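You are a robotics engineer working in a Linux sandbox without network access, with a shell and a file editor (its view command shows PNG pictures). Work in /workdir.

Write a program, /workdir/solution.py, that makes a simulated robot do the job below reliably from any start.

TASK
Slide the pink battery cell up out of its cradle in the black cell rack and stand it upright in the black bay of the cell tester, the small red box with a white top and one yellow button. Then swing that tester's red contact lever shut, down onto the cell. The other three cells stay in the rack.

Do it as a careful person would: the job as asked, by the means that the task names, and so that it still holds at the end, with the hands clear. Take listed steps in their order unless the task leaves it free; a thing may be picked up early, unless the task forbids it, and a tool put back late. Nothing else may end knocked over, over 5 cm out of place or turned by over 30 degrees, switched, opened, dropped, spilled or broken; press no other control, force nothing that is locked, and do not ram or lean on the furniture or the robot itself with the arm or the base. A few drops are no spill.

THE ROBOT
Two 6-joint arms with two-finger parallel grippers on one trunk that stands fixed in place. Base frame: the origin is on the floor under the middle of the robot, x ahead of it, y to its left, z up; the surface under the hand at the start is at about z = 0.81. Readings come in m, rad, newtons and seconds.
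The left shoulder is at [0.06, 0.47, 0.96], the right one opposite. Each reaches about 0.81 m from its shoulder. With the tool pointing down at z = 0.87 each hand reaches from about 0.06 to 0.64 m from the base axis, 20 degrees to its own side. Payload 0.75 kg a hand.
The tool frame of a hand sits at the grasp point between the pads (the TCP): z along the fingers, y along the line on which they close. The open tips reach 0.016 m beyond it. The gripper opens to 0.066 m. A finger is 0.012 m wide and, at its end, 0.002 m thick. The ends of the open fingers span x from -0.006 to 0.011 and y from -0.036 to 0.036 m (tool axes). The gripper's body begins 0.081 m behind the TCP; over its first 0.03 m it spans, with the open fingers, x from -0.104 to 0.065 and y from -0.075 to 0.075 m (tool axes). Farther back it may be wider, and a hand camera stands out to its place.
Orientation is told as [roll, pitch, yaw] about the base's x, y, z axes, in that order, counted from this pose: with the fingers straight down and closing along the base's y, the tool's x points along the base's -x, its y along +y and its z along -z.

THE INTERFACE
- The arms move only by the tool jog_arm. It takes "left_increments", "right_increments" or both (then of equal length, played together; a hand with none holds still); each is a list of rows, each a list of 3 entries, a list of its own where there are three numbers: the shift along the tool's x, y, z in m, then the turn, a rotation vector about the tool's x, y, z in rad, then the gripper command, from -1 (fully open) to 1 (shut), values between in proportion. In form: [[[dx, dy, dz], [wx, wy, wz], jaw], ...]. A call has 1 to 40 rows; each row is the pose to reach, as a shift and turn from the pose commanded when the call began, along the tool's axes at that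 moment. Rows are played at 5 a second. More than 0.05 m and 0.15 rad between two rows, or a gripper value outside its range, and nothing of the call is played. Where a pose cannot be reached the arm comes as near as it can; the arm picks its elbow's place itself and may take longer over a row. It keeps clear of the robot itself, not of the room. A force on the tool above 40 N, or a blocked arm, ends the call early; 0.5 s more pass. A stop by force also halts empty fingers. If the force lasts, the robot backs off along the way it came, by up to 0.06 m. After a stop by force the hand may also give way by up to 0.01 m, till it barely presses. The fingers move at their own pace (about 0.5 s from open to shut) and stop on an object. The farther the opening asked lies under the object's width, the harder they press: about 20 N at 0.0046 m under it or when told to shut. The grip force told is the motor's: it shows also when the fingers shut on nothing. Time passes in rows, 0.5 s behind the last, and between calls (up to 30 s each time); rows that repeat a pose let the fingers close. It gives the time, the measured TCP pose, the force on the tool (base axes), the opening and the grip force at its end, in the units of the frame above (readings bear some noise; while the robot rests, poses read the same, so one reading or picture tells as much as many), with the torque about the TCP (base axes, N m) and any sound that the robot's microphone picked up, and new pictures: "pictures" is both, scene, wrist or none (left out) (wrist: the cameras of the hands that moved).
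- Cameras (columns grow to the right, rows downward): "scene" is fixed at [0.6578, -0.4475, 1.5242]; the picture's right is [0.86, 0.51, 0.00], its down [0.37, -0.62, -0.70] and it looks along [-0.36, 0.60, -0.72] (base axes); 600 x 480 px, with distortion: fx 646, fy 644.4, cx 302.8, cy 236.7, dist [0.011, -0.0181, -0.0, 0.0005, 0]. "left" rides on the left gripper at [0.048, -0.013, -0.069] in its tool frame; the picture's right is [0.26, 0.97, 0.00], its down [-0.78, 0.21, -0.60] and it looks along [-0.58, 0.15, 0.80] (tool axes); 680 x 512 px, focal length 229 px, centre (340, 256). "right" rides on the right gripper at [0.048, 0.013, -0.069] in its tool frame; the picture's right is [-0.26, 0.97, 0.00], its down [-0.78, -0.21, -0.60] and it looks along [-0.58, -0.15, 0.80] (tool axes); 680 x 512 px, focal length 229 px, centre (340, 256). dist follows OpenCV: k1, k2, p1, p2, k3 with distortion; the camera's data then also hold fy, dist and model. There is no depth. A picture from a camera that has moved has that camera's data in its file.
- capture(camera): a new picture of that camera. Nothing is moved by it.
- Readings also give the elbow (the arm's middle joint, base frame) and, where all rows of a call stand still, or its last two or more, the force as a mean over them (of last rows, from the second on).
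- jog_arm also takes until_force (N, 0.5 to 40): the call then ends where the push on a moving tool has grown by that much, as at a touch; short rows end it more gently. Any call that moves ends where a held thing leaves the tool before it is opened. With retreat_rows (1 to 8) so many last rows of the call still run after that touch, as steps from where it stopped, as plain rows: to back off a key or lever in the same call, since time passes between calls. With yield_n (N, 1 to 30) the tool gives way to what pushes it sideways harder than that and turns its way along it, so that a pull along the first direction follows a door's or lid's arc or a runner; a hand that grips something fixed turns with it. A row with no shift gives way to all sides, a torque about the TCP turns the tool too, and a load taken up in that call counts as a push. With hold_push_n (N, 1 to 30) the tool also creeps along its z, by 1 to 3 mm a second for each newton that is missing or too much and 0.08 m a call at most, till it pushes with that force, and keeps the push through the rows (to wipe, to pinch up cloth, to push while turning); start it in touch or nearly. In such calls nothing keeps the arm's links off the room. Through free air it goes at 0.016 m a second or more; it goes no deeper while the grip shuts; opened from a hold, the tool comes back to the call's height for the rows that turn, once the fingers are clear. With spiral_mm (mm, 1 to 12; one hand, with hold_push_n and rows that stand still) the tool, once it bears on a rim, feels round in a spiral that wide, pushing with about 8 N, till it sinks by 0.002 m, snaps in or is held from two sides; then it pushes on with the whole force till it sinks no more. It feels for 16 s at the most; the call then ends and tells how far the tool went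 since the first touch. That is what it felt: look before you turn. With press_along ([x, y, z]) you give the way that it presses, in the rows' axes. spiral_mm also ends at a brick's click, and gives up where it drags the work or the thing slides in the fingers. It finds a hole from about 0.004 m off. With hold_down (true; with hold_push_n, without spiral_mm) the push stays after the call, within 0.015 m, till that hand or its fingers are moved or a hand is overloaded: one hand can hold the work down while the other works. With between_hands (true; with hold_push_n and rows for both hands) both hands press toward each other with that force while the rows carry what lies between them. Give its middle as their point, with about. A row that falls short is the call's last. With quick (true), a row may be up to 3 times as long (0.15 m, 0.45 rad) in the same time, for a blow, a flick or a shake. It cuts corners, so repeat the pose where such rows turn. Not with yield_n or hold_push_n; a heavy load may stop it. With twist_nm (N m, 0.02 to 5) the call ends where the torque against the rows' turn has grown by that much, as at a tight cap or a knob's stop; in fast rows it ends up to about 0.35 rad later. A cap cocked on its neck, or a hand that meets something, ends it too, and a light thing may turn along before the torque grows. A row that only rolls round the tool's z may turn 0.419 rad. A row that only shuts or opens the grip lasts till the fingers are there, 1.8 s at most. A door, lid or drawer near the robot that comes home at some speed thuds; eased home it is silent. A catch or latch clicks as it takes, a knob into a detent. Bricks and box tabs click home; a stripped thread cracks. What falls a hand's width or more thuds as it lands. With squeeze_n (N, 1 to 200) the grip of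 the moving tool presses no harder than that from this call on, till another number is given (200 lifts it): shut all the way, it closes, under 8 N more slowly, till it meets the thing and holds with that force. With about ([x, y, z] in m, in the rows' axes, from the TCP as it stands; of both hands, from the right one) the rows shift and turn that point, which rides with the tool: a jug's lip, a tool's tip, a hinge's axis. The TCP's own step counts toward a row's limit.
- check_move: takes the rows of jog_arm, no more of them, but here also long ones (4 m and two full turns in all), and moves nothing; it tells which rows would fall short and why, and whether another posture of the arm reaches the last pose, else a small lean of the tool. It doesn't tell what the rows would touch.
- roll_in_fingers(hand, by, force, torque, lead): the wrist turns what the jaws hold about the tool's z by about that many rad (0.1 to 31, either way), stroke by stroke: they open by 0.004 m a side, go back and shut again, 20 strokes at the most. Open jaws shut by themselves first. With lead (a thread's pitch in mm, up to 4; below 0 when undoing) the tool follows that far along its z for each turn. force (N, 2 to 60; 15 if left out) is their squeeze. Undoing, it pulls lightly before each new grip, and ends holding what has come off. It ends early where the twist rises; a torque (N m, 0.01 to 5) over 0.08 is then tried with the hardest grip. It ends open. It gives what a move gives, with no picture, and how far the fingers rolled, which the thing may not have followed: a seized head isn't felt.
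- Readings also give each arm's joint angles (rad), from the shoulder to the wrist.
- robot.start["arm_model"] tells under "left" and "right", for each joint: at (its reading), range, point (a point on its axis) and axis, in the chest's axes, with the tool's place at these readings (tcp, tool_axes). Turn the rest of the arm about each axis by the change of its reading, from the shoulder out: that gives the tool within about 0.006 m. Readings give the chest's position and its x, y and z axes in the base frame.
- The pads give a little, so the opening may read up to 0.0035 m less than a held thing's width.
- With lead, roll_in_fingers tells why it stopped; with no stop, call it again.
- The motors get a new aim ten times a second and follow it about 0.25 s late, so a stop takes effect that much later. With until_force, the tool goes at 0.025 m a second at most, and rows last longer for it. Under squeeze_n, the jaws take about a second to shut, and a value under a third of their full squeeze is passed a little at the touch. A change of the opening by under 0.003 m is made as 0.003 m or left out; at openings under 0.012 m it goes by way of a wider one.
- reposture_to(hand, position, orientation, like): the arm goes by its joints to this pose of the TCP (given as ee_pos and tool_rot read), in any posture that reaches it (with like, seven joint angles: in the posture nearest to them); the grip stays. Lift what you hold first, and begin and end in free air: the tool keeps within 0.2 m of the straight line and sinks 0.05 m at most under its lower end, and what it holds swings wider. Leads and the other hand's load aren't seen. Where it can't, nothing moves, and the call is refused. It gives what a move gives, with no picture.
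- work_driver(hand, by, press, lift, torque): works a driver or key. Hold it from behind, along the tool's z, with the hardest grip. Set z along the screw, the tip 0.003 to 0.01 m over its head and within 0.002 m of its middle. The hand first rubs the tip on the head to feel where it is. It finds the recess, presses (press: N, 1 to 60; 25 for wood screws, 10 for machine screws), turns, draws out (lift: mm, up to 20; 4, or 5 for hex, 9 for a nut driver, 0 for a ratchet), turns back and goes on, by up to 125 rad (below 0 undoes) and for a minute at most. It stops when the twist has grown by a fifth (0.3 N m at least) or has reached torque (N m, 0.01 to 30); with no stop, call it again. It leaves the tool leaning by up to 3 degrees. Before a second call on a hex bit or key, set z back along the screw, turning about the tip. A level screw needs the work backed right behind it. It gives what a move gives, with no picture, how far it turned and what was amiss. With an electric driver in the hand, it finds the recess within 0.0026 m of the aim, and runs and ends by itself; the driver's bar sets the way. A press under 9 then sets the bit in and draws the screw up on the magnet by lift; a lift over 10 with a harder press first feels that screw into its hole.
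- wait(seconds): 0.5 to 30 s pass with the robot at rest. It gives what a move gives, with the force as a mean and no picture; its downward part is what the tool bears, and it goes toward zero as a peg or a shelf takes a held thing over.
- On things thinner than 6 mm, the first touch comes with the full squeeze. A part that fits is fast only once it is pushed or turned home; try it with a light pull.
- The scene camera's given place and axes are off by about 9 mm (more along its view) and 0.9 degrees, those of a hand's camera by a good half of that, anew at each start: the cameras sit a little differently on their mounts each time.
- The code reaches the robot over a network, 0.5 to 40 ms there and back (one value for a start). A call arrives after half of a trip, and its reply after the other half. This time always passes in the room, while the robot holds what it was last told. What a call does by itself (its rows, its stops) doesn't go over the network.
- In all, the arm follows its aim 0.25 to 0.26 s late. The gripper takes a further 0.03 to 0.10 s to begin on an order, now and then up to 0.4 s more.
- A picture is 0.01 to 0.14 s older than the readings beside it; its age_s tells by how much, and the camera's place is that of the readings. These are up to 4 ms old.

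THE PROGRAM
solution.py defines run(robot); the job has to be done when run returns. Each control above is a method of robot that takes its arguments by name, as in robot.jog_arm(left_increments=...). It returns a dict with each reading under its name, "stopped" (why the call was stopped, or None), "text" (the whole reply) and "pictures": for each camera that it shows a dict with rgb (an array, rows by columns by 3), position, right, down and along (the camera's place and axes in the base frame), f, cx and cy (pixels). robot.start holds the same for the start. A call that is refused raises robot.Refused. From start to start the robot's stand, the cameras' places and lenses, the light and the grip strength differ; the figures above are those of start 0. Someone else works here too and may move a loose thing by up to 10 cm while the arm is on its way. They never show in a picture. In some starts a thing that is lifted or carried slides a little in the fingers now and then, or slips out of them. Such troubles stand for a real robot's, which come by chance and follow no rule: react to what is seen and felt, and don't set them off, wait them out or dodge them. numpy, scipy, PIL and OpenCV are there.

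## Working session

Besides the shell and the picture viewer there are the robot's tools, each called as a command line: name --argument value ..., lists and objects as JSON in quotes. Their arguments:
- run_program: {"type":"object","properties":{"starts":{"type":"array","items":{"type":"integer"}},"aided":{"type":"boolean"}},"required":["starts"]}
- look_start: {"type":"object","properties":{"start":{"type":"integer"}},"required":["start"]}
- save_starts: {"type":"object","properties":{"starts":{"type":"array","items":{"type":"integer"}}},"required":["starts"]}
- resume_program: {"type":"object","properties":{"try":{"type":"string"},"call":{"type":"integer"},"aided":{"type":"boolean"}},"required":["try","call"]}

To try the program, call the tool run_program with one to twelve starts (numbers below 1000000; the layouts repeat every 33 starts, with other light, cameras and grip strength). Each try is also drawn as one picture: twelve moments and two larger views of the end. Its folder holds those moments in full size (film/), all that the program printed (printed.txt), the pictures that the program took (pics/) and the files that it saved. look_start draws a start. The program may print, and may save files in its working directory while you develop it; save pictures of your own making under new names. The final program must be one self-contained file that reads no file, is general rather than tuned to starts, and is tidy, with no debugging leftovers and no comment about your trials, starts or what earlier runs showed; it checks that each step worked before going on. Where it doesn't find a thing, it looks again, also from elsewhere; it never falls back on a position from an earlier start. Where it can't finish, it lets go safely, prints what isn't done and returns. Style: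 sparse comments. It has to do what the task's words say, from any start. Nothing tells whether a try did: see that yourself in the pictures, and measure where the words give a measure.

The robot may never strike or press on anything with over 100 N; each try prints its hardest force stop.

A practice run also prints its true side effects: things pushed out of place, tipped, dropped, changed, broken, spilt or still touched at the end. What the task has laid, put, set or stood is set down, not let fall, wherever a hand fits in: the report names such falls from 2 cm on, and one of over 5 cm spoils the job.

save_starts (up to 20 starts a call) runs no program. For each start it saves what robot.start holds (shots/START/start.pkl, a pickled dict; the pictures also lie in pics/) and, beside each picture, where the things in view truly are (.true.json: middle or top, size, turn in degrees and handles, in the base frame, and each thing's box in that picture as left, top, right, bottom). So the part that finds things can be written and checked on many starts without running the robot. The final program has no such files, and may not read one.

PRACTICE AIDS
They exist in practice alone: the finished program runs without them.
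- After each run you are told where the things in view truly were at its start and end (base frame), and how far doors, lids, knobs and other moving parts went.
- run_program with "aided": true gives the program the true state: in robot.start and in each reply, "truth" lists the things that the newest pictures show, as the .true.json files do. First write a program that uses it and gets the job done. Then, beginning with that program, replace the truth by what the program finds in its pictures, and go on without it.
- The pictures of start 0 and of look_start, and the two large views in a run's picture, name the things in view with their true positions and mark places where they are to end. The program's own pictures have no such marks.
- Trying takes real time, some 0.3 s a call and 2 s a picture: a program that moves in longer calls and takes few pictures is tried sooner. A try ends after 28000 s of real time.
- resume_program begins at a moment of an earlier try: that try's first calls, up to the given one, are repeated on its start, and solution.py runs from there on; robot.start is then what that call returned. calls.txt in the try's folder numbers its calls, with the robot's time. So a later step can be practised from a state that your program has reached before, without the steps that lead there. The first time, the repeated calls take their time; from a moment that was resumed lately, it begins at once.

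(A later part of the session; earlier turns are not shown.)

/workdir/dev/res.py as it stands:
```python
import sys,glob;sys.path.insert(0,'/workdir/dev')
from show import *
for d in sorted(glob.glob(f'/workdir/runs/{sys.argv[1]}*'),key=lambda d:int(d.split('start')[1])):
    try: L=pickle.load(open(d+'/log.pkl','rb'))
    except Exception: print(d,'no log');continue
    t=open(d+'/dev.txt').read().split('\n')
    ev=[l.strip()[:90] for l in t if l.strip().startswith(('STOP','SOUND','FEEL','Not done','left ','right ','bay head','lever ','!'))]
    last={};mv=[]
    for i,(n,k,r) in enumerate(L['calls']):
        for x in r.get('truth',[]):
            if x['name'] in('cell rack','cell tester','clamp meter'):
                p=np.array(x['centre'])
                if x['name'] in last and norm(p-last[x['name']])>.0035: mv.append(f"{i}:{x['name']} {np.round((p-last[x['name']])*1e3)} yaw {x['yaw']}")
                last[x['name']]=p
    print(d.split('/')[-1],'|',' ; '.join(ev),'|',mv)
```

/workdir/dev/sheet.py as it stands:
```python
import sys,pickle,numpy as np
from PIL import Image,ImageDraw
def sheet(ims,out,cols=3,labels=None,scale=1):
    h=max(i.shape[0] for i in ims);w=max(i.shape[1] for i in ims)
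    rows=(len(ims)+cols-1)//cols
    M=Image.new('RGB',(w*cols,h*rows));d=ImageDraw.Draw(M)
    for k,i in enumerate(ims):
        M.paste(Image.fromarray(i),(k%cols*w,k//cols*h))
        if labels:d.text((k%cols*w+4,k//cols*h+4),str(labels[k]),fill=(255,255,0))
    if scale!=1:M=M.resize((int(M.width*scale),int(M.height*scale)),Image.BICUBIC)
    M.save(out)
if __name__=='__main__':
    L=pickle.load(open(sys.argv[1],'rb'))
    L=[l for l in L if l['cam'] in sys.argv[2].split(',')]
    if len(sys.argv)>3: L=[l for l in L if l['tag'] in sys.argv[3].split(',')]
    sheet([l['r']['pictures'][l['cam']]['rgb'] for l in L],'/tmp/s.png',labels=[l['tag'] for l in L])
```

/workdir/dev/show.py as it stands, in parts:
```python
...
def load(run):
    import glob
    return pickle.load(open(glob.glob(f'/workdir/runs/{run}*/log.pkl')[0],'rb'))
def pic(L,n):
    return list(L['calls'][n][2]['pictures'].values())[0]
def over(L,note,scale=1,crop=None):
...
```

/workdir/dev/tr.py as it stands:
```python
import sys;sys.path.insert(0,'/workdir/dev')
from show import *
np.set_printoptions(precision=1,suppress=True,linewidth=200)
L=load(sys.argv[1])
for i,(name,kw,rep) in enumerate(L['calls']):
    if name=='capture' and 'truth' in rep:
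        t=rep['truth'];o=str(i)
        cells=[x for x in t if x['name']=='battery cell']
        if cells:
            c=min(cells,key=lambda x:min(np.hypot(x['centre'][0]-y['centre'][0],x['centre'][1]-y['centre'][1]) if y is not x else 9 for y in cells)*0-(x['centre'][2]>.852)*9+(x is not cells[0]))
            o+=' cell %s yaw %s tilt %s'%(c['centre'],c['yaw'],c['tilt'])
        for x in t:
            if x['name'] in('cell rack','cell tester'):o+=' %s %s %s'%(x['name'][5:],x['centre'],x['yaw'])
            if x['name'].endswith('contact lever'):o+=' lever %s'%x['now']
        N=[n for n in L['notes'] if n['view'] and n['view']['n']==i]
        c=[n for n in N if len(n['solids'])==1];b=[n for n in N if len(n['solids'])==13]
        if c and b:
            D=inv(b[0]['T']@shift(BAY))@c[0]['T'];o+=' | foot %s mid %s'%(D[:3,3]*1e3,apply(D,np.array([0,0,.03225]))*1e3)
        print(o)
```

run_program --starts '[3,5,6,7,8,9,10,11]' --aided true

```text
start 3: the program ran to its end; ended at 57 s after 29 calls; force stops 0; side effects: cell is still touched; picture: runs/012_start3/film.png
truly, at the start (base frame, m): battery cell middle [0.522, 0.08, 0.849], turned -90.0 degrees; cell tester bay top [0.535, -0.072, 0.841], turned -90.0 degrees; cell tester bay contact lever middle [0.535, -0.041, 0.93], turned to 95.0 degrees (shut 0.0, open 95.0); battery cell middle [0.522, 0.126, 0.849], turned -90.0 degrees; battery cell middle [0.522, 0.034, 0.849], turned -90.0 degrees; battery cell middle [0.578, 0.126, 0.849], turned -90.0 degrees; cell rack middle [0.55, 0.08, 0.823], turned -90.0 degrees; cell tester test button middle [0.54, -0.132, 0.843], slid to -0.0 (shut 0.0, open 0.003); second power console voltage knob middle [0.691, 0.22, 0.925],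 turned to -0.0 degrees (shut 0.0, open 228.0); second desk left drawer middle [0.482, 0.26, 0.691], slid to 0.0 (shut 0.0, open 0.32); cell tester middle [0.57, -0.1, 0.862], turned -90.0 degrees; clamp meter second range knob middle [0.525, -0.365, 0.854], turned to 0.0 degrees (shut 0.0, open 150.0); clamp meter middle [0.526, -0.367, 0.827], turned -168.0 degrees
truly, at the end (base frame, m): battery cell middle [0.534, -0.07, 0.873], turned -93.0 degrees; cell tester bay top [0.534, -0.069, 0.841], turned -91.0 degrees; cell tester bay contact lever middle [0.534, -0.038, 0.93], turned to 95.0 degrees (shut 0.0, open 95.0); cell tester test button middle [0.538, -0.129, 0.843], slid to -0.0 (shut 0.0, open 0.003); cell tester middle [0.568, -0.098, 0.862], turned -91.0 degrees; battery cell middle [0.52, 0.032, 0.849], turned -90.0 degrees; cell rack middle [0.548, 0.078, 0.823], turned -90.0 degrees; battery cell middle [0.52, 0.124, 0.849], turned -90.0 degrees; battery cell middle [0.576, 0.124, 0.849], turned -90.0 degrees; second power console direct current switch middle [0.695, -0.29, 0.91], turned to -7.0 degrees (shut -7.0, open 7.0); clamp meter middle [0.526, -0.367, 0.827], turned -168.0 degrees; clamp meter second range knob middle [0.525, -0.365, 0.854], turned to 0.0 degrees (shut 0.0, open 150.0); second desk right drawer middle [0.482, -0.34, 0.691], slid to 0.0 (shut 0.0, open 0.32); second power console voltage knob middle [0.691, 0.22, 0.925], turned to -0.0 degrees (shut 0.0, open 228.0); second clamp meter jaw trigger middle [0.56, -0.411, 0.827], turned to -0.0 degrees (shut 0.0, open 28.0); second power console direct voltage knob middle [0.691, -0.39, 0.93], turned to 0.0 degrees (shut 0.0, open 240.0)
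truly, parts that move: cell tester bay contact lever turns from 0 (shut) to 95 (open) degrees: 95 at the start, 95 to 95 on the way, 95 at the end; cell tester test button slides from 0 (shut) to 3 (open) mm: -0 at the start, -0 to -0 on the way, -0 at the end; second power console voltage knob turns from 0 (shut) to 228 (open) degrees: -0 at the start, -0 to -0 on the way, -0 at the end; second desk left drawer slides from 0 (shut) to 320 (open) mm: 0 at the start, 0 to 0 on the way, 0 at the end; clamp meter second range knob turns from 0 (shut) to 150 (open) degrees: 0 at the start, 0 to 0 on the way, 0 at the end; second power console start button slides from 0 (shut) to 3 (open) mm: -0 at the start, -0 to -0 on the way, -0 at the end; second power console stop button slides from 0 (shut) to 3 (open) mm: -0 at the start, -0 to -0 on the way, -0 at the end; second power console direct current switch turns from -7 (shut) to 7 (open) degrees: -7 at the start, -7 to -7 on the way, -7 at the end
Not done: the cell is no longer in the fingers

start 5: the program ran to its end; ended at 60 s after 32 calls; force stops 0; side effects: cell is still touched; picture: runs/012_start5/film.png
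truly, at the start (base frame, m): battery cell middle [0.522, 0.13, 0.849], turned -90.0 degrees; cell tester bay top [0.535, -0.022, 0.841], turned -90.0 degrees; cell tester bay contact lever middle [0.535, 0.009, 0.93], turned to 95.0 degrees (shut 0.0, open 95.0); battery cell middle [0.522, 0.176, 0.849], turned -90.0 degrees; battery cell middle [0.522, 0.084, 0.849], turned -90.0 degrees; cell tester test button middle [0.54, -0.082, 0.843], slid to -0.0 (shut 0.0, open 0.003); cell rack middle [0.55, 0.13, 0.823], turned -90.0 degrees; battery cell middle [0.578, 0.176, 0.849], turned -90.0 degrees; cell tester middle [0.57, -0.05, 0.862], turned -90.0 degrees; clamp meter middle [0.526, -0.317, 0.827], turned -168.0 degrees; second clamp meter jaw trigger middle [0.56, -0.361, 0.827], turned to -0.0 degrees (shut 0.0, open 28.0); second power console voltage knob middle [0.691, 0.27, 0.925], turned to -0.0 degrees (shut 0.0, open 228.0); second power console direct current switch middle [0.695, -0.24, 0.91], turned to -7.0 degrees (shut -7.0, open 7.0); second desk left drawer middle [0.482, 0.31, 0.691], slid to 0.0 (shut 0.0, open 0.32); second desk right drawer middle [0.482, -0.29, 0.691], slid to 0.0 (shut 0.0, open 0.32); second power console direct voltage knob middle [0.691, -0.34, 0.93], turned to 0.0 degrees (shut 0.0, open 240.0)
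truly, at the end (base frame, m): battery cell middle [0.537, -0.024, 0.874], turned -92.0 degrees; cell tester bay top [0.537, -0.025, 0.841], turned -90.0 degrees; cell tester bay contact lever middle [0.536, 0.007, 0.93], turned to 95.0 degrees (shut 0.0, open 95.0); cell tester test button middle [0.542, -0.085, 0.844], slid to -0.0 (shut 0.0, open 0.003); cell tester middle [0.572, -0.052, 0.862], turned -90.0 degrees; battery cell middle [0.522, 0.084, 0.849], turned -90.0 degrees; cell rack middle [0.55, 0.13, 0.823], turned -90.0 degrees; battery cell middle [0.522, 0.176, 0.849], turned -90.0 degrees; battery cell middle [0.578, 0.176, 0.849], turned -90.0 degrees; second power console direct current switch middle [0.695, -0.24, 0.91], turned to -7.0 degrees (shut -7.0, open 7.0); clamp meter middle [0.526, -0.317, 0.827], turned -168.0 degrees; clamp meter second range knob middle [0.525, -0.315, 0.854], turned to 0.0 degrees (shut 0.0, open 150.0); second desk right drawer middle [0.482, -0.29, 0.691], slid to 0.0 (shut 0.0, open 0.32); second power console voltage knob middle [0.691, 0.27, 0.925], turned to -0.0 degrees (shut 0.0, open 228.0); second clamp meter jaw trigger middle [0.56, -0.361, 0.827], turned to -0.0 degrees (shut 0.0, open 28.0); second power console direct voltage knob middle [0.691, -0.34, 0.93], turned to 0.0 degrees (shut 0.0, open 240.0)
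truly, parts that move: cell tester bay contact lever turns from 0 (shut) to 95 (open) degrees: 95 at the start, 95 to 95 on the way, 95 at the end; cell tester test button slides from 0 (shut) to 3 (open) mm: -0 at the start, -0 to -0 on the way, -0 at the end; second clamp meter jaw trigger turns from 0 (shut) to 28 (open) degrees: -0 at the start, -0 to -0 on the way, -0 at the end; second power console voltage knob turns from 0 (shut) to 228 (open) degrees: -0 at the start, -0 to -0 on the way, -0 at the end; second power console direct current switch turns from -7 (shut) to 7 (open) degrees: -7 at the start, -7 to -7 on the way, -7 at the end; second desk left drawer slides from 0 (shut) to 320 (open) mm: 0 at the start, 0 to 0 on the way, 0 at the end; second desk right drawer slides from 0 (shut) to 320 (open) mm: 0 at the start, 0 to 0 on the way, 0 at the end; second power console direct voltage knob turns from 0 (shut) to 240 (open) degrees: 0 at the start, 0 to 0 on the way, 0 at the end
Not done: the cell is no longer in the fingers

start 6: the program ran to its end; ended at 57 s after 17 calls; force stops 0; side effects: none; picture: runs/012_start6/film.png
truly, at the start (base frame, m): battery cell middle [0.522, 0.08, 0.849], turned -90.0 degrees; cell tester bay top [0.535, -0.072, 0.841], turned -90.0 degrees; cell tester bay contact lever middle [0.535, -0.041, 0.93], turned to 95.0 degrees (shut 0.0, open 95.0); battery cell middle [0.522, 0.034, 0.849], turned -90.0 degrees; battery cell middle [0.522, 0.126, 0.849], turned -90.0 degrees; cell tester test button middle [0.54, -0.132, 0.843], slid to -0.0 (shut 0.0, open 0.003); cell rack middle [0.55, 0.08, 0.823], turned -90.0 degrees; battery cell middle [0.578, 0.126, 0.849], turned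 -90.0 degrees; cell tester middle [0.57, -0.1, 0.862], turned -90.0 degrees; clamp meter second range knob middle [0.525, -0.365, 0.854], turned to 0.0 degrees (shut 0.0, open 150.0); clamp meter middle [0.526, -0.367, 0.827], turned -168.0 degrees
truly, at the end (base frame, m): battery cell middle [0.522, 0.08, 0.849], turned -90.0 degrees; cell tester bay top [0.535, -0.072, 0.841], turned -90.0 degrees; cell tester bay contact lever middle [0.535, -0.041, 0.93], turned to 95.0 degrees (shut 0.0, open 95.0); battery cell middle [0.522, 0.034, 0.849], turned -90.0 degrees; battery cell middle [0.522, 0.126, 0.849], turned -90.0 degrees; cell rack middle [0.55, 0.08, 0.823], turned -90.0 degrees; cell tester test button middle [0.54, -0.132, 0.843], slid to -0.0 (shut 0.0, open 0.003); battery cell middle [0.578, 0.126, 0.849], turned -90.0 degrees; cell tester middle [0.57, -0.1, 0.862], turned -90.0 degrees; second power console voltage knob middle [0.691, 0.22, 0.925], turned to -0.0 degrees (shut 0.0, open 228.0); clamp meter middle [0.526, -0.367, 0.827], turned -168.0 degrees; second power console direct current switch middle [0.695, -0.29, 0.91], turned to -7.0 degrees (shut -7.0, open 7.0); clamp meter second range knob middle [0.525, -0.365, 0.854], turned to 0.0 degrees (shut 0.0, open 150.0); second power console start button middle [0.695, 0.412, 0.89], slid to -0.0 (shut 0.0, open 0.003); second power console emergency stop button middle [0.67, 0.535, 0.89], slid to 0.0 (shut 0.0, open 0.008); second logic module gate knob middle [0.73, 0.212, 1.23], turned to -0.0 degrees (shut 0.0, open 100.0)
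truly, parts that move: cell tester bay contact lever turns from 0 (shut) to 95 (open) degrees: 95 at the start, 95 to 95 on the way, 95 at the end; cell tester test button slides from 0 (shut) to 3 (open) mm: -0 at the start, -0 to -0 on the way, -0 at the end; clamp meter second range knob turns from 0 (shut) to 150 (open) degrees: 0 at the start, 0 to 0 on the way, 0 at the end; second power console start button slides from 0 (shut) to 3 (open) mm: -0 at the start, -0 to -0 on the way, -0 at the end; second desk left drawer slides from 0 (shut) to 320 (open) mm: 0 at the start, 0 to 0 on the way, 0 at the end; second power console voltage knob turns from 0 (shut) to 228 (open) degrees: -0 at the start, -0 to -0 on the way, -0 at the end; second power console direct current switch turns from -7 (shut) to 7 (open) degrees: -7 at the start, -7 to -7 on the way, -7 at the end; second logic module gate knob turns from 0 (shut) to 100 (open) degrees: -0 at the start, -0 to -0 on the way, -0 at the end
Not done: the cell could not be reached

start 7: the program ran to its end; ended at 32 s after 20 calls; force stops 0; side effects: none; picture: runs/012_start7/film.png
truly, at the start (base frame, m): battery cell middle [0.522, 0.18, 0.849], turned -90.0 degrees; cell tester bay top [0.535, 0.028, 0.841], turned -90.0 degrees; cell tester bay contact lever middle [0.535, 0.059, 0.93], turned to 95.0 degrees (shut 0.0, open 95.0); cell tester test button middle [0.54, -0.032, 0.843], slid to -0.0 (shut 0.0, open 0.003); clamp meter second range knob middle [0.525, -0.265, 0.854], turned to 0.0 degrees (shut 0.0, open 150.0); clamp meter middle [0.526, -0.267, 0.827], turned -168.0 degrees; cell tester middle [0.57, 0.0, 0.862], turned -90.0 degrees; battery cell middle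 [0.522, 0.226, 0.849], turned -90.0 degrees; battery cell middle [0.522, 0.134, 0.849], turned -90.0 degrees; second clamp meter jaw trigger middle [0.56, -0.311, 0.827], turned to -0.0 degrees (shut 0.0, open 28.0); battery cell middle [0.578, 0.226, 0.849], turned -90.0 degrees; second power console direct current switch middle [0.695, -0.19, 0.91], turned to -7.0 degrees (shut -7.0, open 7.0); cell rack middle [0.55, 0.18, 0.823], turned -90.0 degrees; second desk right drawer middle [0.482, -0.24, 0.691], slid to 0.0 (shut 0.0, open 0.32); second power console direct voltage knob middle [0.691, -0.29, 0.93], turned to 0.0 degrees (shut 0.0, open 240.0)
truly, at the end (base frame, m): battery cell middle [0.44, 0.084, 0.819], turned -43.0 degrees; cell tester bay top [0.535, 0.028, 0.841], turned -90.0 degrees; cell tester bay contact lever middle [0.535, 0.059, 0.93], turned to 95.0 degrees (shut 0.0, open 95.0); battery cell middle [0.505, 0.13, 0.849], turned -90.0 degrees; cell rack middle [0.532, 0.176, 0.823], turned -90.0 degrees; battery cell middle [0.504, 0.222, 0.849], turned -90.0 degrees; cell tester test button middle [0.54, -0.032, 0.843], slid to -0.0 (shut 0.0, open 0.003); cell tester middle [0.57, 0.0, 0.862], turned -90.0 degrees; battery cell middle [0.56, 0.223, 0.849], turned -90.0 degrees; clamp meter second range knob middle [0.525, -0.265, 0.854], turned to 0.0 degrees (shut 0.0, open 150.0); second power console voltage knob middle [0.691, 0.32, 0.925], turned to -0.0 degrees (shut 0.0, open 228.0); clamp meter middle [0.526, -0.267, 0.827], turned -168.0 degrees; second clamp meter jaw trigger middle [0.56, -0.311, 0.827], turned to -0.0 degrees (shut 0.0, open 28.0); second desk right drawer middle [0.482, -0.24, 0.691], slid to 0.0 (shut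 0.0, open 0.32); second power console direct voltage knob middle [0.691, -0.29, 0.93], turned to 0.0 degrees (shut 0.0, open 240.0); second resistance box hundreds knob middle [0.73, 0.186, 1.265], turned to 270.0 degrees (shut 0.0, open 270.0)
truly, parts that move: cell tester bay contact lever turns from 0 (shut) to 95 (open) degrees: 95 at the start, 95 to 95 on the way, 95 at the end; cell tester test button slides from 0 (shut) to 3 (open) mm: -0 at the start, -0 to -0 on the way, -0 at the end; clamp meter second range knob turns from 0 (shut) to 150 (open) degrees: 0 at the start, 0 to 0 on the way, 0 at the end; second clamp meter jaw trigger turns from 0 (shut) to 28 (open) degrees: -0 at the start, -0 to -0 on the way, -0 at the end; second power console direct current switch turns from -7 (shut) to 7 (open) degrees: -7 at the start, -7 to -7 on the way, -7 at the end; second desk right drawer slides from 0 (shut) to 320 (open) mm: 0 at the start, 0 to 0 on the way, 0 at the end; second power console direct voltage knob turns from 0 (shut) to 240 (open) degrees: 0 at the start, 0 to 0 on the way, 0 at the end; second power console voltage knob turns from 0 (shut) to 228 (open) degrees: -0 at the start, -0 to -0 on the way, -0 at the end
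Not done: the left arm was stopped: stopped in row 12 (left hand): the held thing left the tool; the commanded pose is now the measured one

start 8: the program ran to its end; ended at 66 s after 50 calls; force stops 0; side effects: none; picture: runs/012_start8/film.png
truly, at the start (base frame, m): battery cell middle [0.522, 0.13, 0.849], turned -90.0 degrees; cell tester bay top [0.535, -0.022, 0.841], turned -90.0 degrees; cell tester bay contact lever middle [0.535, 0.009, 0.93], turned to 95.0 degrees (shut 0.0, open 95.0); battery cell middle [0.522, 0.084, 0.849], turned -90.0 degrees; battery cell middle [0.522, 0.176, 0.849], turned -90.0 degrees; cell tester test button middle [0.54, -0.082, 0.843], slid to -0.0 (shut 0.0, open 0.003); cell rack middle [0.55, 0.13, 0.823], turned -90.0 degrees; battery cell middle [0.578, 0.176, 0.849], turned -90.0 degrees; clamp meter second range knob middle [0.525, -0.315, 0.854], turned to 0.0 degrees (shut 0.0, open 150.0); cell tester middle [0.57, -0.05, 0.862], turned -90.0 degrees; clamp meter middle [0.526, -0.317, 0.827], turned -168.0 degrees
truly, at the end (base frame, m): battery cell middle [0.537, -0.021, 0.873], turned -94.0 degrees; cell tester bay top [0.536, -0.02, 0.841], turned -91.0 degrees; cell tester bay contact lever middle [0.537, -0.013, 0.91], turned to 0.7 degrees (shut 0.0, open 95.0); clamp meter second range knob middle [0.525, -0.315, 0.854], turned to 0.0 degrees (shut 0.0, open 150.0); clamp meter middle [0.526, -0.317, 0.827], turned -168.0 degrees; second clamp meter jaw trigger middle [0.56, -0.361, 0.827], turned to -0.0 degrees (shut 0.0, open 28.0); battery cell middle [0.521, 0.176, 0.849], turned -90.0 degrees; battery cell middle [0.577, 0.176, 0.849], turned -90.0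 degrees; second power console direct voltage knob middle [0.691, -0.34, 0.93], turned to 0.0 degrees (shut 0.0, open 240.0); second power console voltage knob middle [0.691, 0.27, 0.925], turned to -0.0 degrees (shut 0.0, open 228.0); battery cell middle [0.52, 0.084, 0.849], turned -90.0 degrees; second desk right drawer middle [0.482, -0.29, 0.691], slid to 0.0 (shut 0.0, open 0.32); cell rack middle [0.549, 0.13, 0.823], turned -90.0 degrees; second power console start button middle [0.695, 0.462, 0.89], slid to -0.0 (shut 0.0, open 0.003); second power console direct current switch middle [0.695, -0.24, 0.91], turned to -7.0 degrees (shut -7.0, open 7.0); cell tester test button middle [0.54, -0.081, 0.843], slid to -0.0 (shut 0.0, open 0.003)
truly, parts that move: cell tester bay contact lever turns from 0 (shut) to 95 (open) degrees: 95 at the start, 0.7 to 95 on the way, 0.7 at the end; cell tester test button slides from 0 (shut) to 3 (open) mm: -0 at the start, -0 to -0 on the way, -0 at the end; clamp meter second range knob turns from 0 (shut) to 150 (open) degrees: 0 at the start, 0 to 0 on the way, 0 at the end; second clamp meter jaw trigger turns from 0 (shut) to 28 (open) degrees: -0 at the start, -0 to -0 on the way, -0 at the end; second power console direct voltage knob turns from 0 (shut) to 240 (open) degrees: 0 at the start, 0 to 0 on the way, 0 at the end; second desk right drawer slides from 0 (shut) to 320 (open) mm: 0 at the start, 0 to 0 on the way, 0 at the end; second power console direct current switch turns from -7 (shut) to 7 (open) degrees: -7 at the start, -7 to -7 on the way, -7 at the end; second power console voltage knob turns from 0 (shut) to 228 (open) degrees: -0 at the start, -0 to -0 on the way, -0 at the end

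start 9: the program ran to its end; ended at 71 s after 46 calls; force stops 0; side effects: cell is still touched; picture: runs/012_start9/film.png
truly, at the start (base frame, m): battery cell middle [0.522, 0.08, 0.849], turned -90.0 degrees; cell tester bay top [0.535, -0.072, 0.841], turned -90.0 degrees; cell tester bay contact lever middle [0.535, -0.041, 0.93], turned to 95.0 degrees (shut 0.0, open 95.0); cell tester test button middle [0.54, -0.132, 0.843], slid to -0.0 (shut 0.0, open 0.003); battery cell middle [0.522, 0.034, 0.849], turned -90.0 degrees; battery cell middle [0.522, 0.126, 0.849], turned -90.0 degrees; clamp meter second range knob middle [0.525, -0.365, 0.854], turned to 0.0 degrees (shut 0.0, open 150.0); cell tester middle [0.57, -0.1, 0.862], turned -90.0 degrees; cell rack middle [0.55, 0.08, 0.823], turned -90.0 degrees; clamp meter middle [0.526, -0.367, 0.827], turned -168.0 degrees; battery cell middle [0.578, 0.126, 0.849], turned -90.0 degrees; second clamp meter jaw trigger middle [0.56, -0.411, 0.827], turned to -0.0 degrees (shut 0.0, open 28.0); second power console direct current switch middle [0.695, -0.29, 0.91], turned to -7.0 degrees (shut -7.0, open 7.0)
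truly, at the end (base frame, m): battery cell middle [0.535, -0.073, 0.873], turned -94.0 degrees; cell tester bay top [0.535, -0.072, 0.841], turned -90.0 degrees; cell tester bay contact lever middle [0.535, -0.041, 0.93], turned to 95.0 degrees (shut 0.0, open 95.0); cell tester test button middle [0.54, -0.132, 0.844], slid to -0.0 (shut 0.0, open 0.003); cell tester middle [0.57, -0.1, 0.862], turned -90.0 degrees; battery cell middle [0.521, 0.033, 0.849], turned -88.0 degrees; cell rack middle [0.549, 0.079, 0.823], turned -90.0 degrees; battery cell middle [0.521, 0.125, 0.849], turned -90.0 degrees; battery cell middle [0.577, 0.125, 0.849], turned -90.0 degrees; second power console direct current switch middle [0.695, -0.29, 0.91], turned to -7.0 degrees (shut -7.0, open 7.0); clamp meter middle [0.526, -0.367, 0.827], turned -168.0 degrees; clamp meter second range knob middle [0.525, -0.365, 0.854], turned to 0.0 degrees (shut 0.0, open 150.0); second power console voltage knob middle [0.691, 0.22, 0.925], turned to -0.0 degrees (shut 0.0, open 228.0); second clamp meter jaw trigger middle [0.56, -0.411, 0.827], turned to -0.0 degrees (shut 0.0, open 28.0); second power console direct voltage knob middle [0.691, -0.39, 0.93], turned to 0.0 degrees (shut 0.0, open 240.0); second power console emergency stop button middle [0.67, 0.535, 0.89], slid to 0.0 (shut 0.0, open 0.008)
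truly, parts that move: cell tester bay contact lever turns from 0 (shut) to 95 (open) degrees: 95 at the start, 95 to 95 on the way, 95 at the end; cell tester test button slides from 0 (shut) to 3 (open) mm: -0 at the start, -0 to -0 on the way, -0 at the end; clamp meter second range knob turns from 0 (shut) to 150 (open) degrees: 0 at the start, 0 to 0 on the way, 0 at the end; second clamp meter jaw trigger turns from 0 (shut) to 28 (open) degrees: -0 at the start, -0 to -0 on the way, -0 at the end; second power console direct current switch turns from -7 (shut) to 7 (open) degrees: -7 at the start, -7 to -7 on the way, -7 at the end; second power console direct voltage knob turns from 0 (shut) to 240 (open) degrees: 0 at the start, 0 to 0 on the way, 0 at the end; second desk right drawer slides from 0 (shut) to 320 (open) mm: 0 at the start, 0 to 0 on the way, 0 at the end; second power console voltage knob turns from 0 (shut) to 228 (open) degrees: -0 at the start, -0 to -0 on the way, -0 at the end
Not done: the cell is no longer in the fingers

start 10: the program ran to its end; ended at 64 s after 41 calls; force stops 0; side effects: cell is still touched; picture: runs/012_start10/film.png
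truly, at the start (base frame, m): battery cell middle [0.522, 0.18, 0.849], turned -90.0 degrees; cell tester bay top [0.535, 0.028, 0.841], turned -90.0 degrees; cell tester bay contact lever middle [0.535, 0.059, 0.93], turned to 95.0 degrees (shut 0.0, open 95.0); battery cell middle [0.522, 0.226, 0.849], turned -90.0 degrees; battery cell middle [0.522, 0.134, 0.849], turned -90.0 degrees; battery cell middle [0.578, 0.226, 0.849], turned -90.0 degrees; cell tester test button middle [0.54, -0.032, 0.843], slid to -0.0 (shut 0.0, open 0.003); cell rack middle [0.55, 0.18, 0.823], turned -90.0 degrees; clamp meter second range knob middle [0.525, -0.265, 0.854], turned to 0.0 degrees (shut 0.0, open 150.0); clamp meter middle [0.526, -0.267, 0.827], turned -168.0 degrees; cell tester middle [0.57, 0.0, 0.862], turned -90.0 degrees; second power console voltage knob middle [0.691, 0.32, 0.925], turned to -0.0 degrees (shut 0.0, open 228.0); second clamp meter jaw trigger middle [0.56, -0.311, 0.827], turned to -0.0 degrees (shut 0.0, open 28.0); second desk left drawer middle [0.482, 0.36, 0.691], slid to 0.0 (shut 0.0, open 0.32); second desk right drawer middle [0.482, -0.24, 0.691], slid to 0.0 (shut 0.0, open 0.32); second power console direct current switch middle [0.695, -0.19, 0.91], turned to -7.0 degrees (shut -7.0, open 7.0)
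truly, at the end (base frame, m): battery cell middle [0.535, 0.025, 0.877], turned -97.0 degrees; cell tester bay top [0.532, 0.026, 0.841], turned -88.0 degrees; cell tester bay contact lever middle [0.53, 0.057, 0.93], turned to 95.0 degrees (shut 0.0, open 95.0); cell tester test button middle [0.539, -0.034, 0.844], slid to -0.0 (shut 0.0, open 0.003); cell tester middle [0.568, 0.0, 0.862], turned -88.0 degrees; battery cell middle [0.521, 0.136, 0.849], turned -91.0 degrees; cell rack middle [0.55, 0.182, 0.823], turned -91.0 degrees; battery cell middle [0.522, 0.228, 0.849], turned -91.0 degrees; battery cell middle [0.578, 0.228, 0.849], turned -91.0 degrees; second power console direct current switch middle [0.695, -0.19, 0.91], turned to -7.0 degrees (shut -7.0, open 7.0); clamp meter middle [0.526, -0.267, 0.827], turned -168.0 degrees; clamp meter second range knob middle [0.525, -0.265, 0.854], turned to 0.0 degrees (shut 0.0, open 150.0); second desk right drawer middle [0.482, -0.24, 0.691], slid to 0.0 (shut 0.0, open 0.32); second power console voltage knob middle [0.691, 0.32, 0.925], turned to -0.0 degrees (shut 0.0, open 228.0); second clamp meter jaw trigger middle [0.56, -0.311, 0.827], turned to -0.0 degrees (shut 0.0, open 28.0); second power console direct voltage knob middle [0.691, -0.29, 0.93], turned to 0.0 degrees (shut 0.0, open 240.0)
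truly, parts that move: cell tester bay contact lever turns from 0 (shut) to 95 (open) degrees: 95 at the start, 95 to 95 on the way, 95 at the end; cell tester test button slides from 0 (shut) to 3 (open) mm: -0 at the start, -0 to -0 on the way, -0 at the end; clamp meter second range knob turns from 0 (shut) to 150 (open) degrees: 0 at the start, 0 to 0 on the way, 0 at the end; second power console voltage knob turns from 0 (shut) to 228 (open) degrees: -0 at the start, -0 to -0 on the way, -0 at the end; second clamp meter jaw trigger turns from 0 (shut) to 28 (open) degrees: -0 at the start, -0 to -0 on the way, -0 at the end; second desk left drawer slides from 0 (shut) to 320 (open) mm: 0 at the start, 0 to 0 on the way, 0 at the end; second desk right drawer slides from 0 (shut) to 320 (open) mm: 0 at the start, 0 to 0 on the way, 0 at the end; second power console direct current switch turns from -7 (shut) to 7 (open) degrees: -7 at the start, -7 to -7 on the way, -7 at the end
Not done: the cell is no longer in the fingers

start 11: the program ran to its end; ended at 84 s after 58 calls; force stops 0; side effects: none; picture: runs/012_start11/film.png
truly, at the start (base frame, m): battery cell middle [0.522, 0.13, 0.849], turned -90.0 degrees; cell tester bay top [0.535, -0.022, 0.841], turned -90.0 degrees; cell tester bay contact lever middle [0.535, 0.009, 0.93], turned to 95.0 degrees (shut 0.0, open 95.0); cell tester test button middle [0.54, -0.082, 0.843], slid to -0.0 (shut 0.0, open 0.003); cell tester middle [0.57, -0.05, 0.862], turned -90.0 degrees; battery cell middle [0.522, 0.084, 0.849], turned -90.0 degrees; clamp meter second range knob middle [0.525, -0.315, 0.854], turned to 0.0 degrees (shut 0.0, open 150.0); clamp meter middle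 [0.526, -0.317, 0.827], turned -168.0 degrees; battery cell middle [0.522, 0.176, 0.849], turned -90.0 degrees; cell rack middle [0.55, 0.13, 0.823], turned -90.0 degrees; second clamp meter jaw trigger middle [0.56, -0.361, 0.827], turned to -0.0 degrees (shut 0.0, open 28.0); second power console emergency stop button middle [0.67, 0.585, 0.89], slid to 0.0 (shut 0.0, open 0.008); second power console direct current switch middle [0.695, -0.24, 0.91], turned to -7.0 degrees (shut -7.0, open 7.0); battery cell middle [0.578, 0.176, 0.849], turned -90.0 degrees; second desk right drawer middle [0.482, -0.29, 0.691], slid to 0.0 (shut 0.0, open 0.32); second power console direct voltage knob middle [0.691, -0.34, 0.93], turned to 0.0 degrees (shut 0.0, open 240.0)
truly, at the end (base frame, m): battery cell middle [0.536, -0.021, 0.873], turned -109.0 degrees; cell tester bay top [0.535, -0.019, 0.841], turned -91.0 degrees; cell tester bay contact lever middle [0.535, -0.012, 0.91], turned to 0.7 degrees (shut 0.0, open 95.0); clamp meter second range knob middle [0.525, -0.315, 0.854], turned to 0.0 degrees (shut 0.0, open 150.0); clamp meter middle [0.526, -0.317, 0.827], turned -168.0 degrees; second clamp meter jaw trigger middle [0.56, -0.361, 0.827], turned to -0.0 degrees (shut 0.0, open 28.0); battery cell middle [0.522, 0.177, 0.849], turned -90.0 degrees; second power console direct voltage knob middle [0.691, -0.34, 0.93], turned to 0.0 degrees (shut 0.0, open 240.0); battery cell middle [0.578, 0.176, 0.849], turned -90.0 degrees; second power console voltage knob middle [0.691, 0.27, 0.925], turned to -0.0 degrees (shut 0.0, open 228.0); second desk right drawer middle [0.482, -0.29, 0.691], slid to 0.0 (shut 0.0, open 0.32); battery cell middle [0.521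, 0.085, 0.849], turned -90.0 degrees; cell rack middle [0.55, 0.131, 0.823], turned -90.0 degrees; second desk left drawer middle [0.482, 0.31, 0.691], slid to 0.0 (shut 0.0, open 0.32); second power console start button middle [0.695, 0.462, 0.89], slid to -0.0 (shut 0.0, open 0.003); second power console direct current switch middle [0.695, -0.24, 0.91], turned to -7.0 degrees (shut -7.0, open 7.0)
truly, parts that move: cell tester bay contact lever turns from 0 (shut) to 95 (open) degrees: 95 at the start, 0.6 to 95 on the way, 0.7 at the end; cell tester test button slides from 0 (shut) to 3 (open) mm: -0 at the start, -0 to -0 on the way, -0 at the end; clamp meter second range knob turns from 0 (shut) to 150 (open) degrees: 0 at the start, 0 to 0 on the way, 0 at the end; second clamp meter jaw trigger turns from 0 (shut) to 28 (open) degrees: -0 at the start, -0 to -0 on the way, -0 at the end; second power console emergency stop button slides from 0 (shut) to 8 (open) mm: 0 at the start, 0 to 0 on the way, 0 at the end; second power console direct current switch turns from -7 (shut) to 7 (open) degrees: -7 at the start, -7 to -7 on the way, -7 at the end; second desk right drawer slides from 0 (shut) to 320 (open) mm: 0 at the start, 0 to 0 on the way, 0 at the end; second power console direct voltage knob turns from 0 (shut) to 240 (open) degrees: 0 at the start, 0 to 0 on the way, 0 at the end
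```

```bash
cd /workdir; python dev/res.py 012; cat runs/012_start7/dev.txt | tail -16; python dev/tr.py 012_start7; tail -12 runs/012_start6/dev.txt
```

```text
012_start3 | right 16 70.0 ; bay heading 12 ; FEEL 28 ouch: [-0.001, 0.003, -0.0008] ; Not done: the cell is no longer in the fingers | []
012_start5 | left 0 70.0 ; bay heading 0 ; FEEL 31 h: [-0.0001, -0.0002, -0.0012] ; Not done: the cell is no longer in the fingers | []
012_start6 | left 0 70.0 ; right 16 70.0 ; left 0 70.0 ; right 16 70.0 ; left 0 70.0 ; Not done: the cell could not be reached | []
012_start7 | left 0 70.0 ; bay heading 8 ; STOP 20 stopped in row 12 (left hand): the held thing left the tool; the commanded pose is ; Not done: the left arm was stopped: stopped in row 12 (left hand): the held thing left the | ['20:cell rack [-18.  -6.   0.] yaw -90.0']
012_start8 | left 0 70.0 ; bay heading -4 ; lever left -16 65.99999999999999 0.2616356326722902 | []
012_start9 | right 16 70.0 ; right 16 70.0 ; right 16 70.0 ; bay heading 8 ; STOP 45 stopped in row 3 (right hand): it sank and bears again, or is held from two sides; ; FEEL 45 ch: [-0.0007, 0.0003, -0.0219] ; Not done: the cell is no longer in the fingers | []
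012_start10 | left 0 70.0 ; bay heading 0 ; STOP 40 stopped in row 3 (left hand): it sank and bears again, or is held from two sides;  ; FEEL 40 touch: [-0.0028, 0.001, -0.02] ; Not done: the cell is no longer in the fingers | []
012_start11 | left 0 70.0 ; left 0 70.0 ; bay heading -4 ; lever left -16 65.99999999999999 0.21097545419124192 | []
8 move l [492.8 207.6 856.2] err [ 0.1 -1.7 -0.7] 0.4 deg F [-8.6, 8.0, 6.3] q 2.06 0.87
9 fit 15 0.85 [ 2.2 -1.6  4.2] [-0.1 -0.5  0.1]
10 move l [524.7 206.3 859.6] err [-0.3 -0.3 -1.1] 0.4 deg F [-10.9, 7.7, 7.1] q 1.98 0.83
11 fit 15 0.74 [-0.1 -3.2 -0.1] [-0.2 -0.  -0.2]
12 move l [524.8 203.4 859.7] err [-0.4  0.5 -1.6] 0.3 deg F [-8.6, 10.0, 6.7] q 1.96 0.83
13 move l [524.8 203.4 859.7] err [ 0.1 -0.1  2. ] 0.5 deg F [-0.1, 1.2, -9.3] q 1.96 0.83
14 move l [524.8 203.4 859.7] err [-0.5 -0.5 -1.3] 0.4 deg F [-9.4, 7.0, 5.7] q 1.96 0.83
15 move l [524.8 203.4 859.7] err [ 0.1 -0.5  1.3] 0.2 deg F [9.2, -9.0, -10.4] q 1.96 0.82
17 move l [524.8 203.9 871.7] err [-0.1 -0.6  1.1] 0.3 deg F [7.9, -7.1, -10.6] q 1.97 0.81
18 move l [525.  204.9 893.6] err [-1.5  1.7 -2.3] 0.5 deg F [3.3, -4.1, -11.0] q 1.98 0.79
19 fit 1 0.66 [  0.2  -0.5 -14.5] [-0.4  1.6  0. ]
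19 fit 13 0.53 [13.3 16.5 14.3] [-0.  -0.3 -4.3]
bay heading 8
  STOP 20 stopped in row 12 (left hand): the held thing left the tool; the commanded pose is now the measured one
20 move l [472.9  35.1 931.2] err [  1.   75.4 -10. ] 2.8 deg F [0.2, -2.7, 0.0] q 1.72 0.98
Not done: the left arm was stopped: stopped in row 12 (left hand): the held thing left the tool; the commanded pose is now the measured one
1 cell [0.522, 0.18, 0.849] yaw -90.0 tilt 0 lever 95.0 tester [0.57, 0.0, 0.862] -90.0 rack [0.55, 0.18, 0.823] -90.0
2 cell [0.522, 0.18, 0.849] yaw -90.0 tilt 0 lever 95.0 tester [0.57, 0.0, 0.862] -90.0 rack [0.55, 0.18, 0.823] -90.0
5 cell [0.522, 0.18, 0.849] yaw -90.0 tilt 0 lever 95.0 rack [0.55, 0.18, 0.823] -90.0 tester [0.57, 0.0, 0.862] -90.0
7 cell [0.522, 0.18, 0.849] yaw -90.0 tilt 0 lever 95.0 rack [0.55, 0.18, 0.823] -90.0 tester [0.57, 0.0, 0.862] -90.0
9 cell [0.522, 0.18, 0.849] yaw -90.0 tilt 0 lever 95.0 rack [0.55, 0.18, 0.823] -90.0 tester [0.57, 0.0, 0.862] -90.0
11 cell [0.522, 0.18, 0.849] yaw -90.0 tilt 0 lever 95.0 rack [0.55, 0.18, 0.823] -90.0 tester [0.57, 0.0, 0.862] -90.0
19 cell [0.521, 0.183, 0.858] yaw -85.0 tilt 1 lever 95.0 rack [0.55, 0.182, 0.823] -91.0 tester [0.57, 0.0, 0.862] -90.0 | foot [-23.7 143.3  -9.1] mid [-23.8 143.3  23.2]
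7 move l [ 415.8  113.7 1019.5] err [ 0.5 -1.5 -6. ] 0.9 deg F [-8.4, 15.1, -4.2] q 1.55 0.99
right 16 70.0
9 move l [ 320.  380. 1070.] err [-1.6  1.3  2.1] 0.8 deg F [10.2, -7.5, 5.7] q 2.10 1.19
10 move r [ 438.8   18.5 1006.9] err [-0.9  2.5 -6.7] 0.5 deg F [-11.2, -19.9, -5.2] q 1.05 0.97
left 0 70.0
12 move r [ 320. -380. 1070.] err [-1.1 -1.4  1.4] 0.8 deg F [9.7, 6.1, 3.6] q 2.10 1.19
13 move l [ 417.6  114.1 1019.8] err [-1.3 -1.6 -5.4] 0.7 deg F [-9.5, 15.9, -4.3] q 1.55 0.99
right 16 70.0
15 move l [ 320.  380. 1070.] err [-1.2  1.2  1.8] 1.0 deg F [10.7, -6.7, 4.9] q 2.11 1.19
16 move r [ 438.6   18.1 1006.9] err [-3.8  4.4 -6.3] 1.0 deg F [-11.3, -19.6, -5.3] q 1.04 0.98
left 0 70.0
Not done: the cell could not be reached
```

```bash
cd /workdir; for s in 3 5 9 10; do echo == $s; sed -n '/bay heading/,$p' runs/012_start$s/dev.txt | tail -n +8 | cut -c1-110 | grep -v "fit 1 " ; python dev/tr.py 012_start$s | tail -3 | cut -c1-170; done
```

```text
== 3
24 move r [528.4 -68.7 913.5] err [ 0.  -0.2 -0.7] 0.2 deg F [-11.1, -13.1, 3.2] q 1.61 0.69
25 fit 13 0.83 [ 0.  -0.3 -0.2] [-0.1  0.   0.1]
   foot [0.1 0.3 5.4]
26 move r [528.3 -69.2 900.4] err [-0.9 -0.8 -2.5] 0.2 deg F [-0.4, -1.0, 5.3] q 1.62 0.70
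   foot [-0.9 -0.9 -9.5]
27 fit 13 0.79 [-0.1  0.4 -0. ] [ 0.1 -0.1  0. ]
   foot [ 1.9 -0.6 -3. ]
  FEEL 28 ouch: [-0.001, 0.003, -0.0008]
Not done: the cell is no longer in the fingers
25 cell [0.535, -0.072, 0.901] yaw -94.0 tilt 0 lever 95.0 tester [0.57, -0.1, 0.862] -90.0 rack [0.548, 0.078, 0.823] -90.0 | foot [ 0.2  0.3 27.4] mid [-0.1  0.1 59.7]
27 cell [0.534, -0.073, 0.887] yaw -94.0 tilt 0 lever 95.0 tester [0.57, -0.1, 0.862] -90.0 rack [0.548, 0.078, 0.823] -90.0 | foot [ 1.9 -0.6 19. ] mid [ 5.5 -0.6 51.1]
29 cell [0.534, -0.07, 0.873] yaw -93.0 tilt 0 lever 95.0 tester [0.568, -0.098, 0.862] -91.0 rack [0.548, 0.078, 0.823] -90.0
== 5
24 move l [506.9 -16.1 916.2] err [ 0.6 -1.3  1.5] 0.4 deg F [-11.5, 23.3, 3.2] q 1.08 0.96
25 fit 13 0.81 [-0.3 -0.7  0. ] [-0.   0.1  0.1]
26 move l [531.4 -17.2 910.1] err [-0.2  0.4  0.8] 0.3 deg F [-13.6, 20.8, 4.5] q 0.98 0.94
27 fit 13 0.79 [ 0.1 -0.7  0.3] [-0. -0. -0.]
   foot [-0.6  1.2  7.3]
   foot [-0.1  0.5  5.5]
29 move l [531.7 -18.5 896.7] err [ 0.5 -0.1  1.1] 0.2 deg F [-10.7, 16.7, 4.4] q 0.96 0.94
   foot [ 0.5 -0.6 -5.8]
30 fit 13 0.79 [ 0.2  0.9 -0.2] [ 0.  -0.1  0.1]
   foot [ 0.3 -1.2 -2.4]
  FEEL 31 h: [-0.0001, -0.0002, -0.0012]
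Not done: the cell is no longer in the fingers
27 cell [0.535, -0.021, 0.902] yaw -89.0 tilt 1 lever 95.0 tester [0.57, -0.05, 0.862] -90.0 rack [0.55, 0.13, 0.823] -90.0 | foot [-0.6  0.8 29.3] mid [ 0.5  1.1 61.6]
30 cell [0.536, -0.023, 0.889] yaw -89.0 tilt 1 lever 95.0 tester [0.57, -0.05, 0.862] -90.0 rack [0.55, 0.13, 0.823] -90.0 | foot [ 0.3 -1.1 19.6] mid [ 3.4 -0.6 51.7]
32 cell [0.537, -0.024, 0.874] yaw -92.0 tilt 2 lever 95.0 tester [0.572, -0.052, 0.862] -90.0 rack [0.55, 0.13, 0.823] -90.0
== 9
41 move r [527.6 -74.3 914.8] err [ 0.2 -0.   0.3] 0.4 deg F [-10.3, -11.6, 3.3] q 1.59 0.73
42 fit 13 0.80 [0.1 0.1 0.3] [-0.   0.1  0.1]
   foot [-0.2  0.2  5.9]
43 move r [527.9 -74.5 902.2] err [ 0.7 -0.8  6.6] 0.9 deg F [0.1, 1.3, 8.8] q 1.59 0.75
   foot [ 1.3 -1.1 -0.4]
44 fit 13 0.78 [ 0.2 -0.  -0.1] [ 0.  -0.1 -0. ]
   foot [ 0.8 -1.2  0.5]
  STOP 45 stopped in row 3 (right hand): it sank and bears again, or is held from two sides; the commanded pos
  FEEL 45 ch: [-0.0007, 0.0003, -0.0219]
Not done: the cell is no longer in the fingers
42 cell [0.535, -0.072, 0.901] yaw -94.0 tilt 1 lever 95.0 tester [0.57, -0.1, 0.862] -90.0 rack [0.549, 0.079, 0.823] -90.0 | foot [-0.2  0.1 27.9] mid [-0.1 -0.  60.1]
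44 cell [0.536, -0.073, 0.895] yaw -94.0 tilt 0 lever 95.0 tester [0.57, -0.1, 0.862] -90.0 rack [0.549, 0.079, 0.823] -90.0 | foot [ 0.8 -1.2 22.5] mid [ 1.6 -1.  54.7]
46 cell [0.535, -0.073, 0.873] yaw -94.0 tilt 0 lever 95.0 tester [0.57, -0.1, 0.862] -90.0 rack [0.549, 0.079, 0.823] -90.0
== 10
26 move l [521.5  15.  921.8] err [-0.5 -0.1 -1.8] 0.4 deg F [-12.2, 18.2, 3.9] q 1.21 0.93
27 fit 13 0.82 [-0.1  0.9 -0.1] [0.1 0.  0. ]
   foot [-1.2 -0.5  4.9]
   foot [0.9 0.8 5.6]
   foot [1.4 0.1 6.5]
   foot [ 1.3 -0.1  6.5]
   foot [ 0.1 -1.2  5.9]
   foot [ 0.  -0.7  4.9]
   foot [-1.   1.1  1.6]
   foot [-1.2  1.5  1.2]
   foot [-1.1  0.8  2.5]
   foot [-0.7  0.3  4.5]
38 move l [522.8  13.9 909.3] err [ 1.  -1.9  5.9] 1.1 deg F [-8.5, 14.0, 6.8] q 1.20 0.93
   foot [ 2.4 -3.4  0.2]
39 fit 13 0.85 [-0.8  0.  -0.2] [0.1 0.1 0.4]
   foot [ 3.1 -3.2  0.3]
  STOP 40 stopped in row 3 (left hand): it sank and bears again, or is held from two sides; the commanded pose
  FEEL 40 touch: [-0.0028, 0.001, -0.02]
Not done: the cell is no longer in the fingers
27 cell [0.535, 0.027, 0.9] yaw -92.0 tilt 1 lever 95.0 tester [0.57, 0.0, 0.862] -90.0 rack [0.55, 0.182, 0.823] -91.0 | foot [-1.1 -0.7 26.9] mid [ 0.3 -0.4 59.1]
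39 cell [0.538, 0.025, 0.895] yaw -92.0 tilt 0 lever 95.0 tester [0.57, 0.0, 0.862] -90.0 rack [0.55, 0.182, 0.823] -91.0 | foot [ 3.2 -3.1 22.2] mid [ 4.1 -2.7 54.4]
41 cell [0.535, 0.025, 0.877] yaw -97.0 tilt 8 lever 95.0 tester [0.568, 0.0, 0.862] -88.0 rack [0.55, 0.182, 0.823] -91.0
```

```bash
cd /workdir; python - <<'E'
import sys;sys.path.insert(0,'dev')
from show import *
ims=[];lab=[]
for s,k in ((7,[-1]),(3,[-2,-1]),(10,[-2,-1]),(9,[-1])):
    L=load(f'012_start{s}')
    caps=[i for i,c in enumerate(L['calls']) if c[0]=='capture']
    for j in k:
        n=caps[j];im=pic(L,n)['rgb'].copy()
        for nt in L['notes']:
            if nt['view'] and nt['view']['n']==n and len(nt['solids'])==1:
                o=over(L,nt);m=(o==[0,255,0]).all(2);im[m]=o[m]
        ims.append(cv2.resize(im[60:370,200:480][::-1,::-1],None,fx=1.5,fy=1.5,interpolation=cv2.INTER_CUBIC));lab.append(f'{s}:{n}')
sheet(ims,'/tmp/s.png',cols=3,labels=lab)
E
```

```text
(no output)
```

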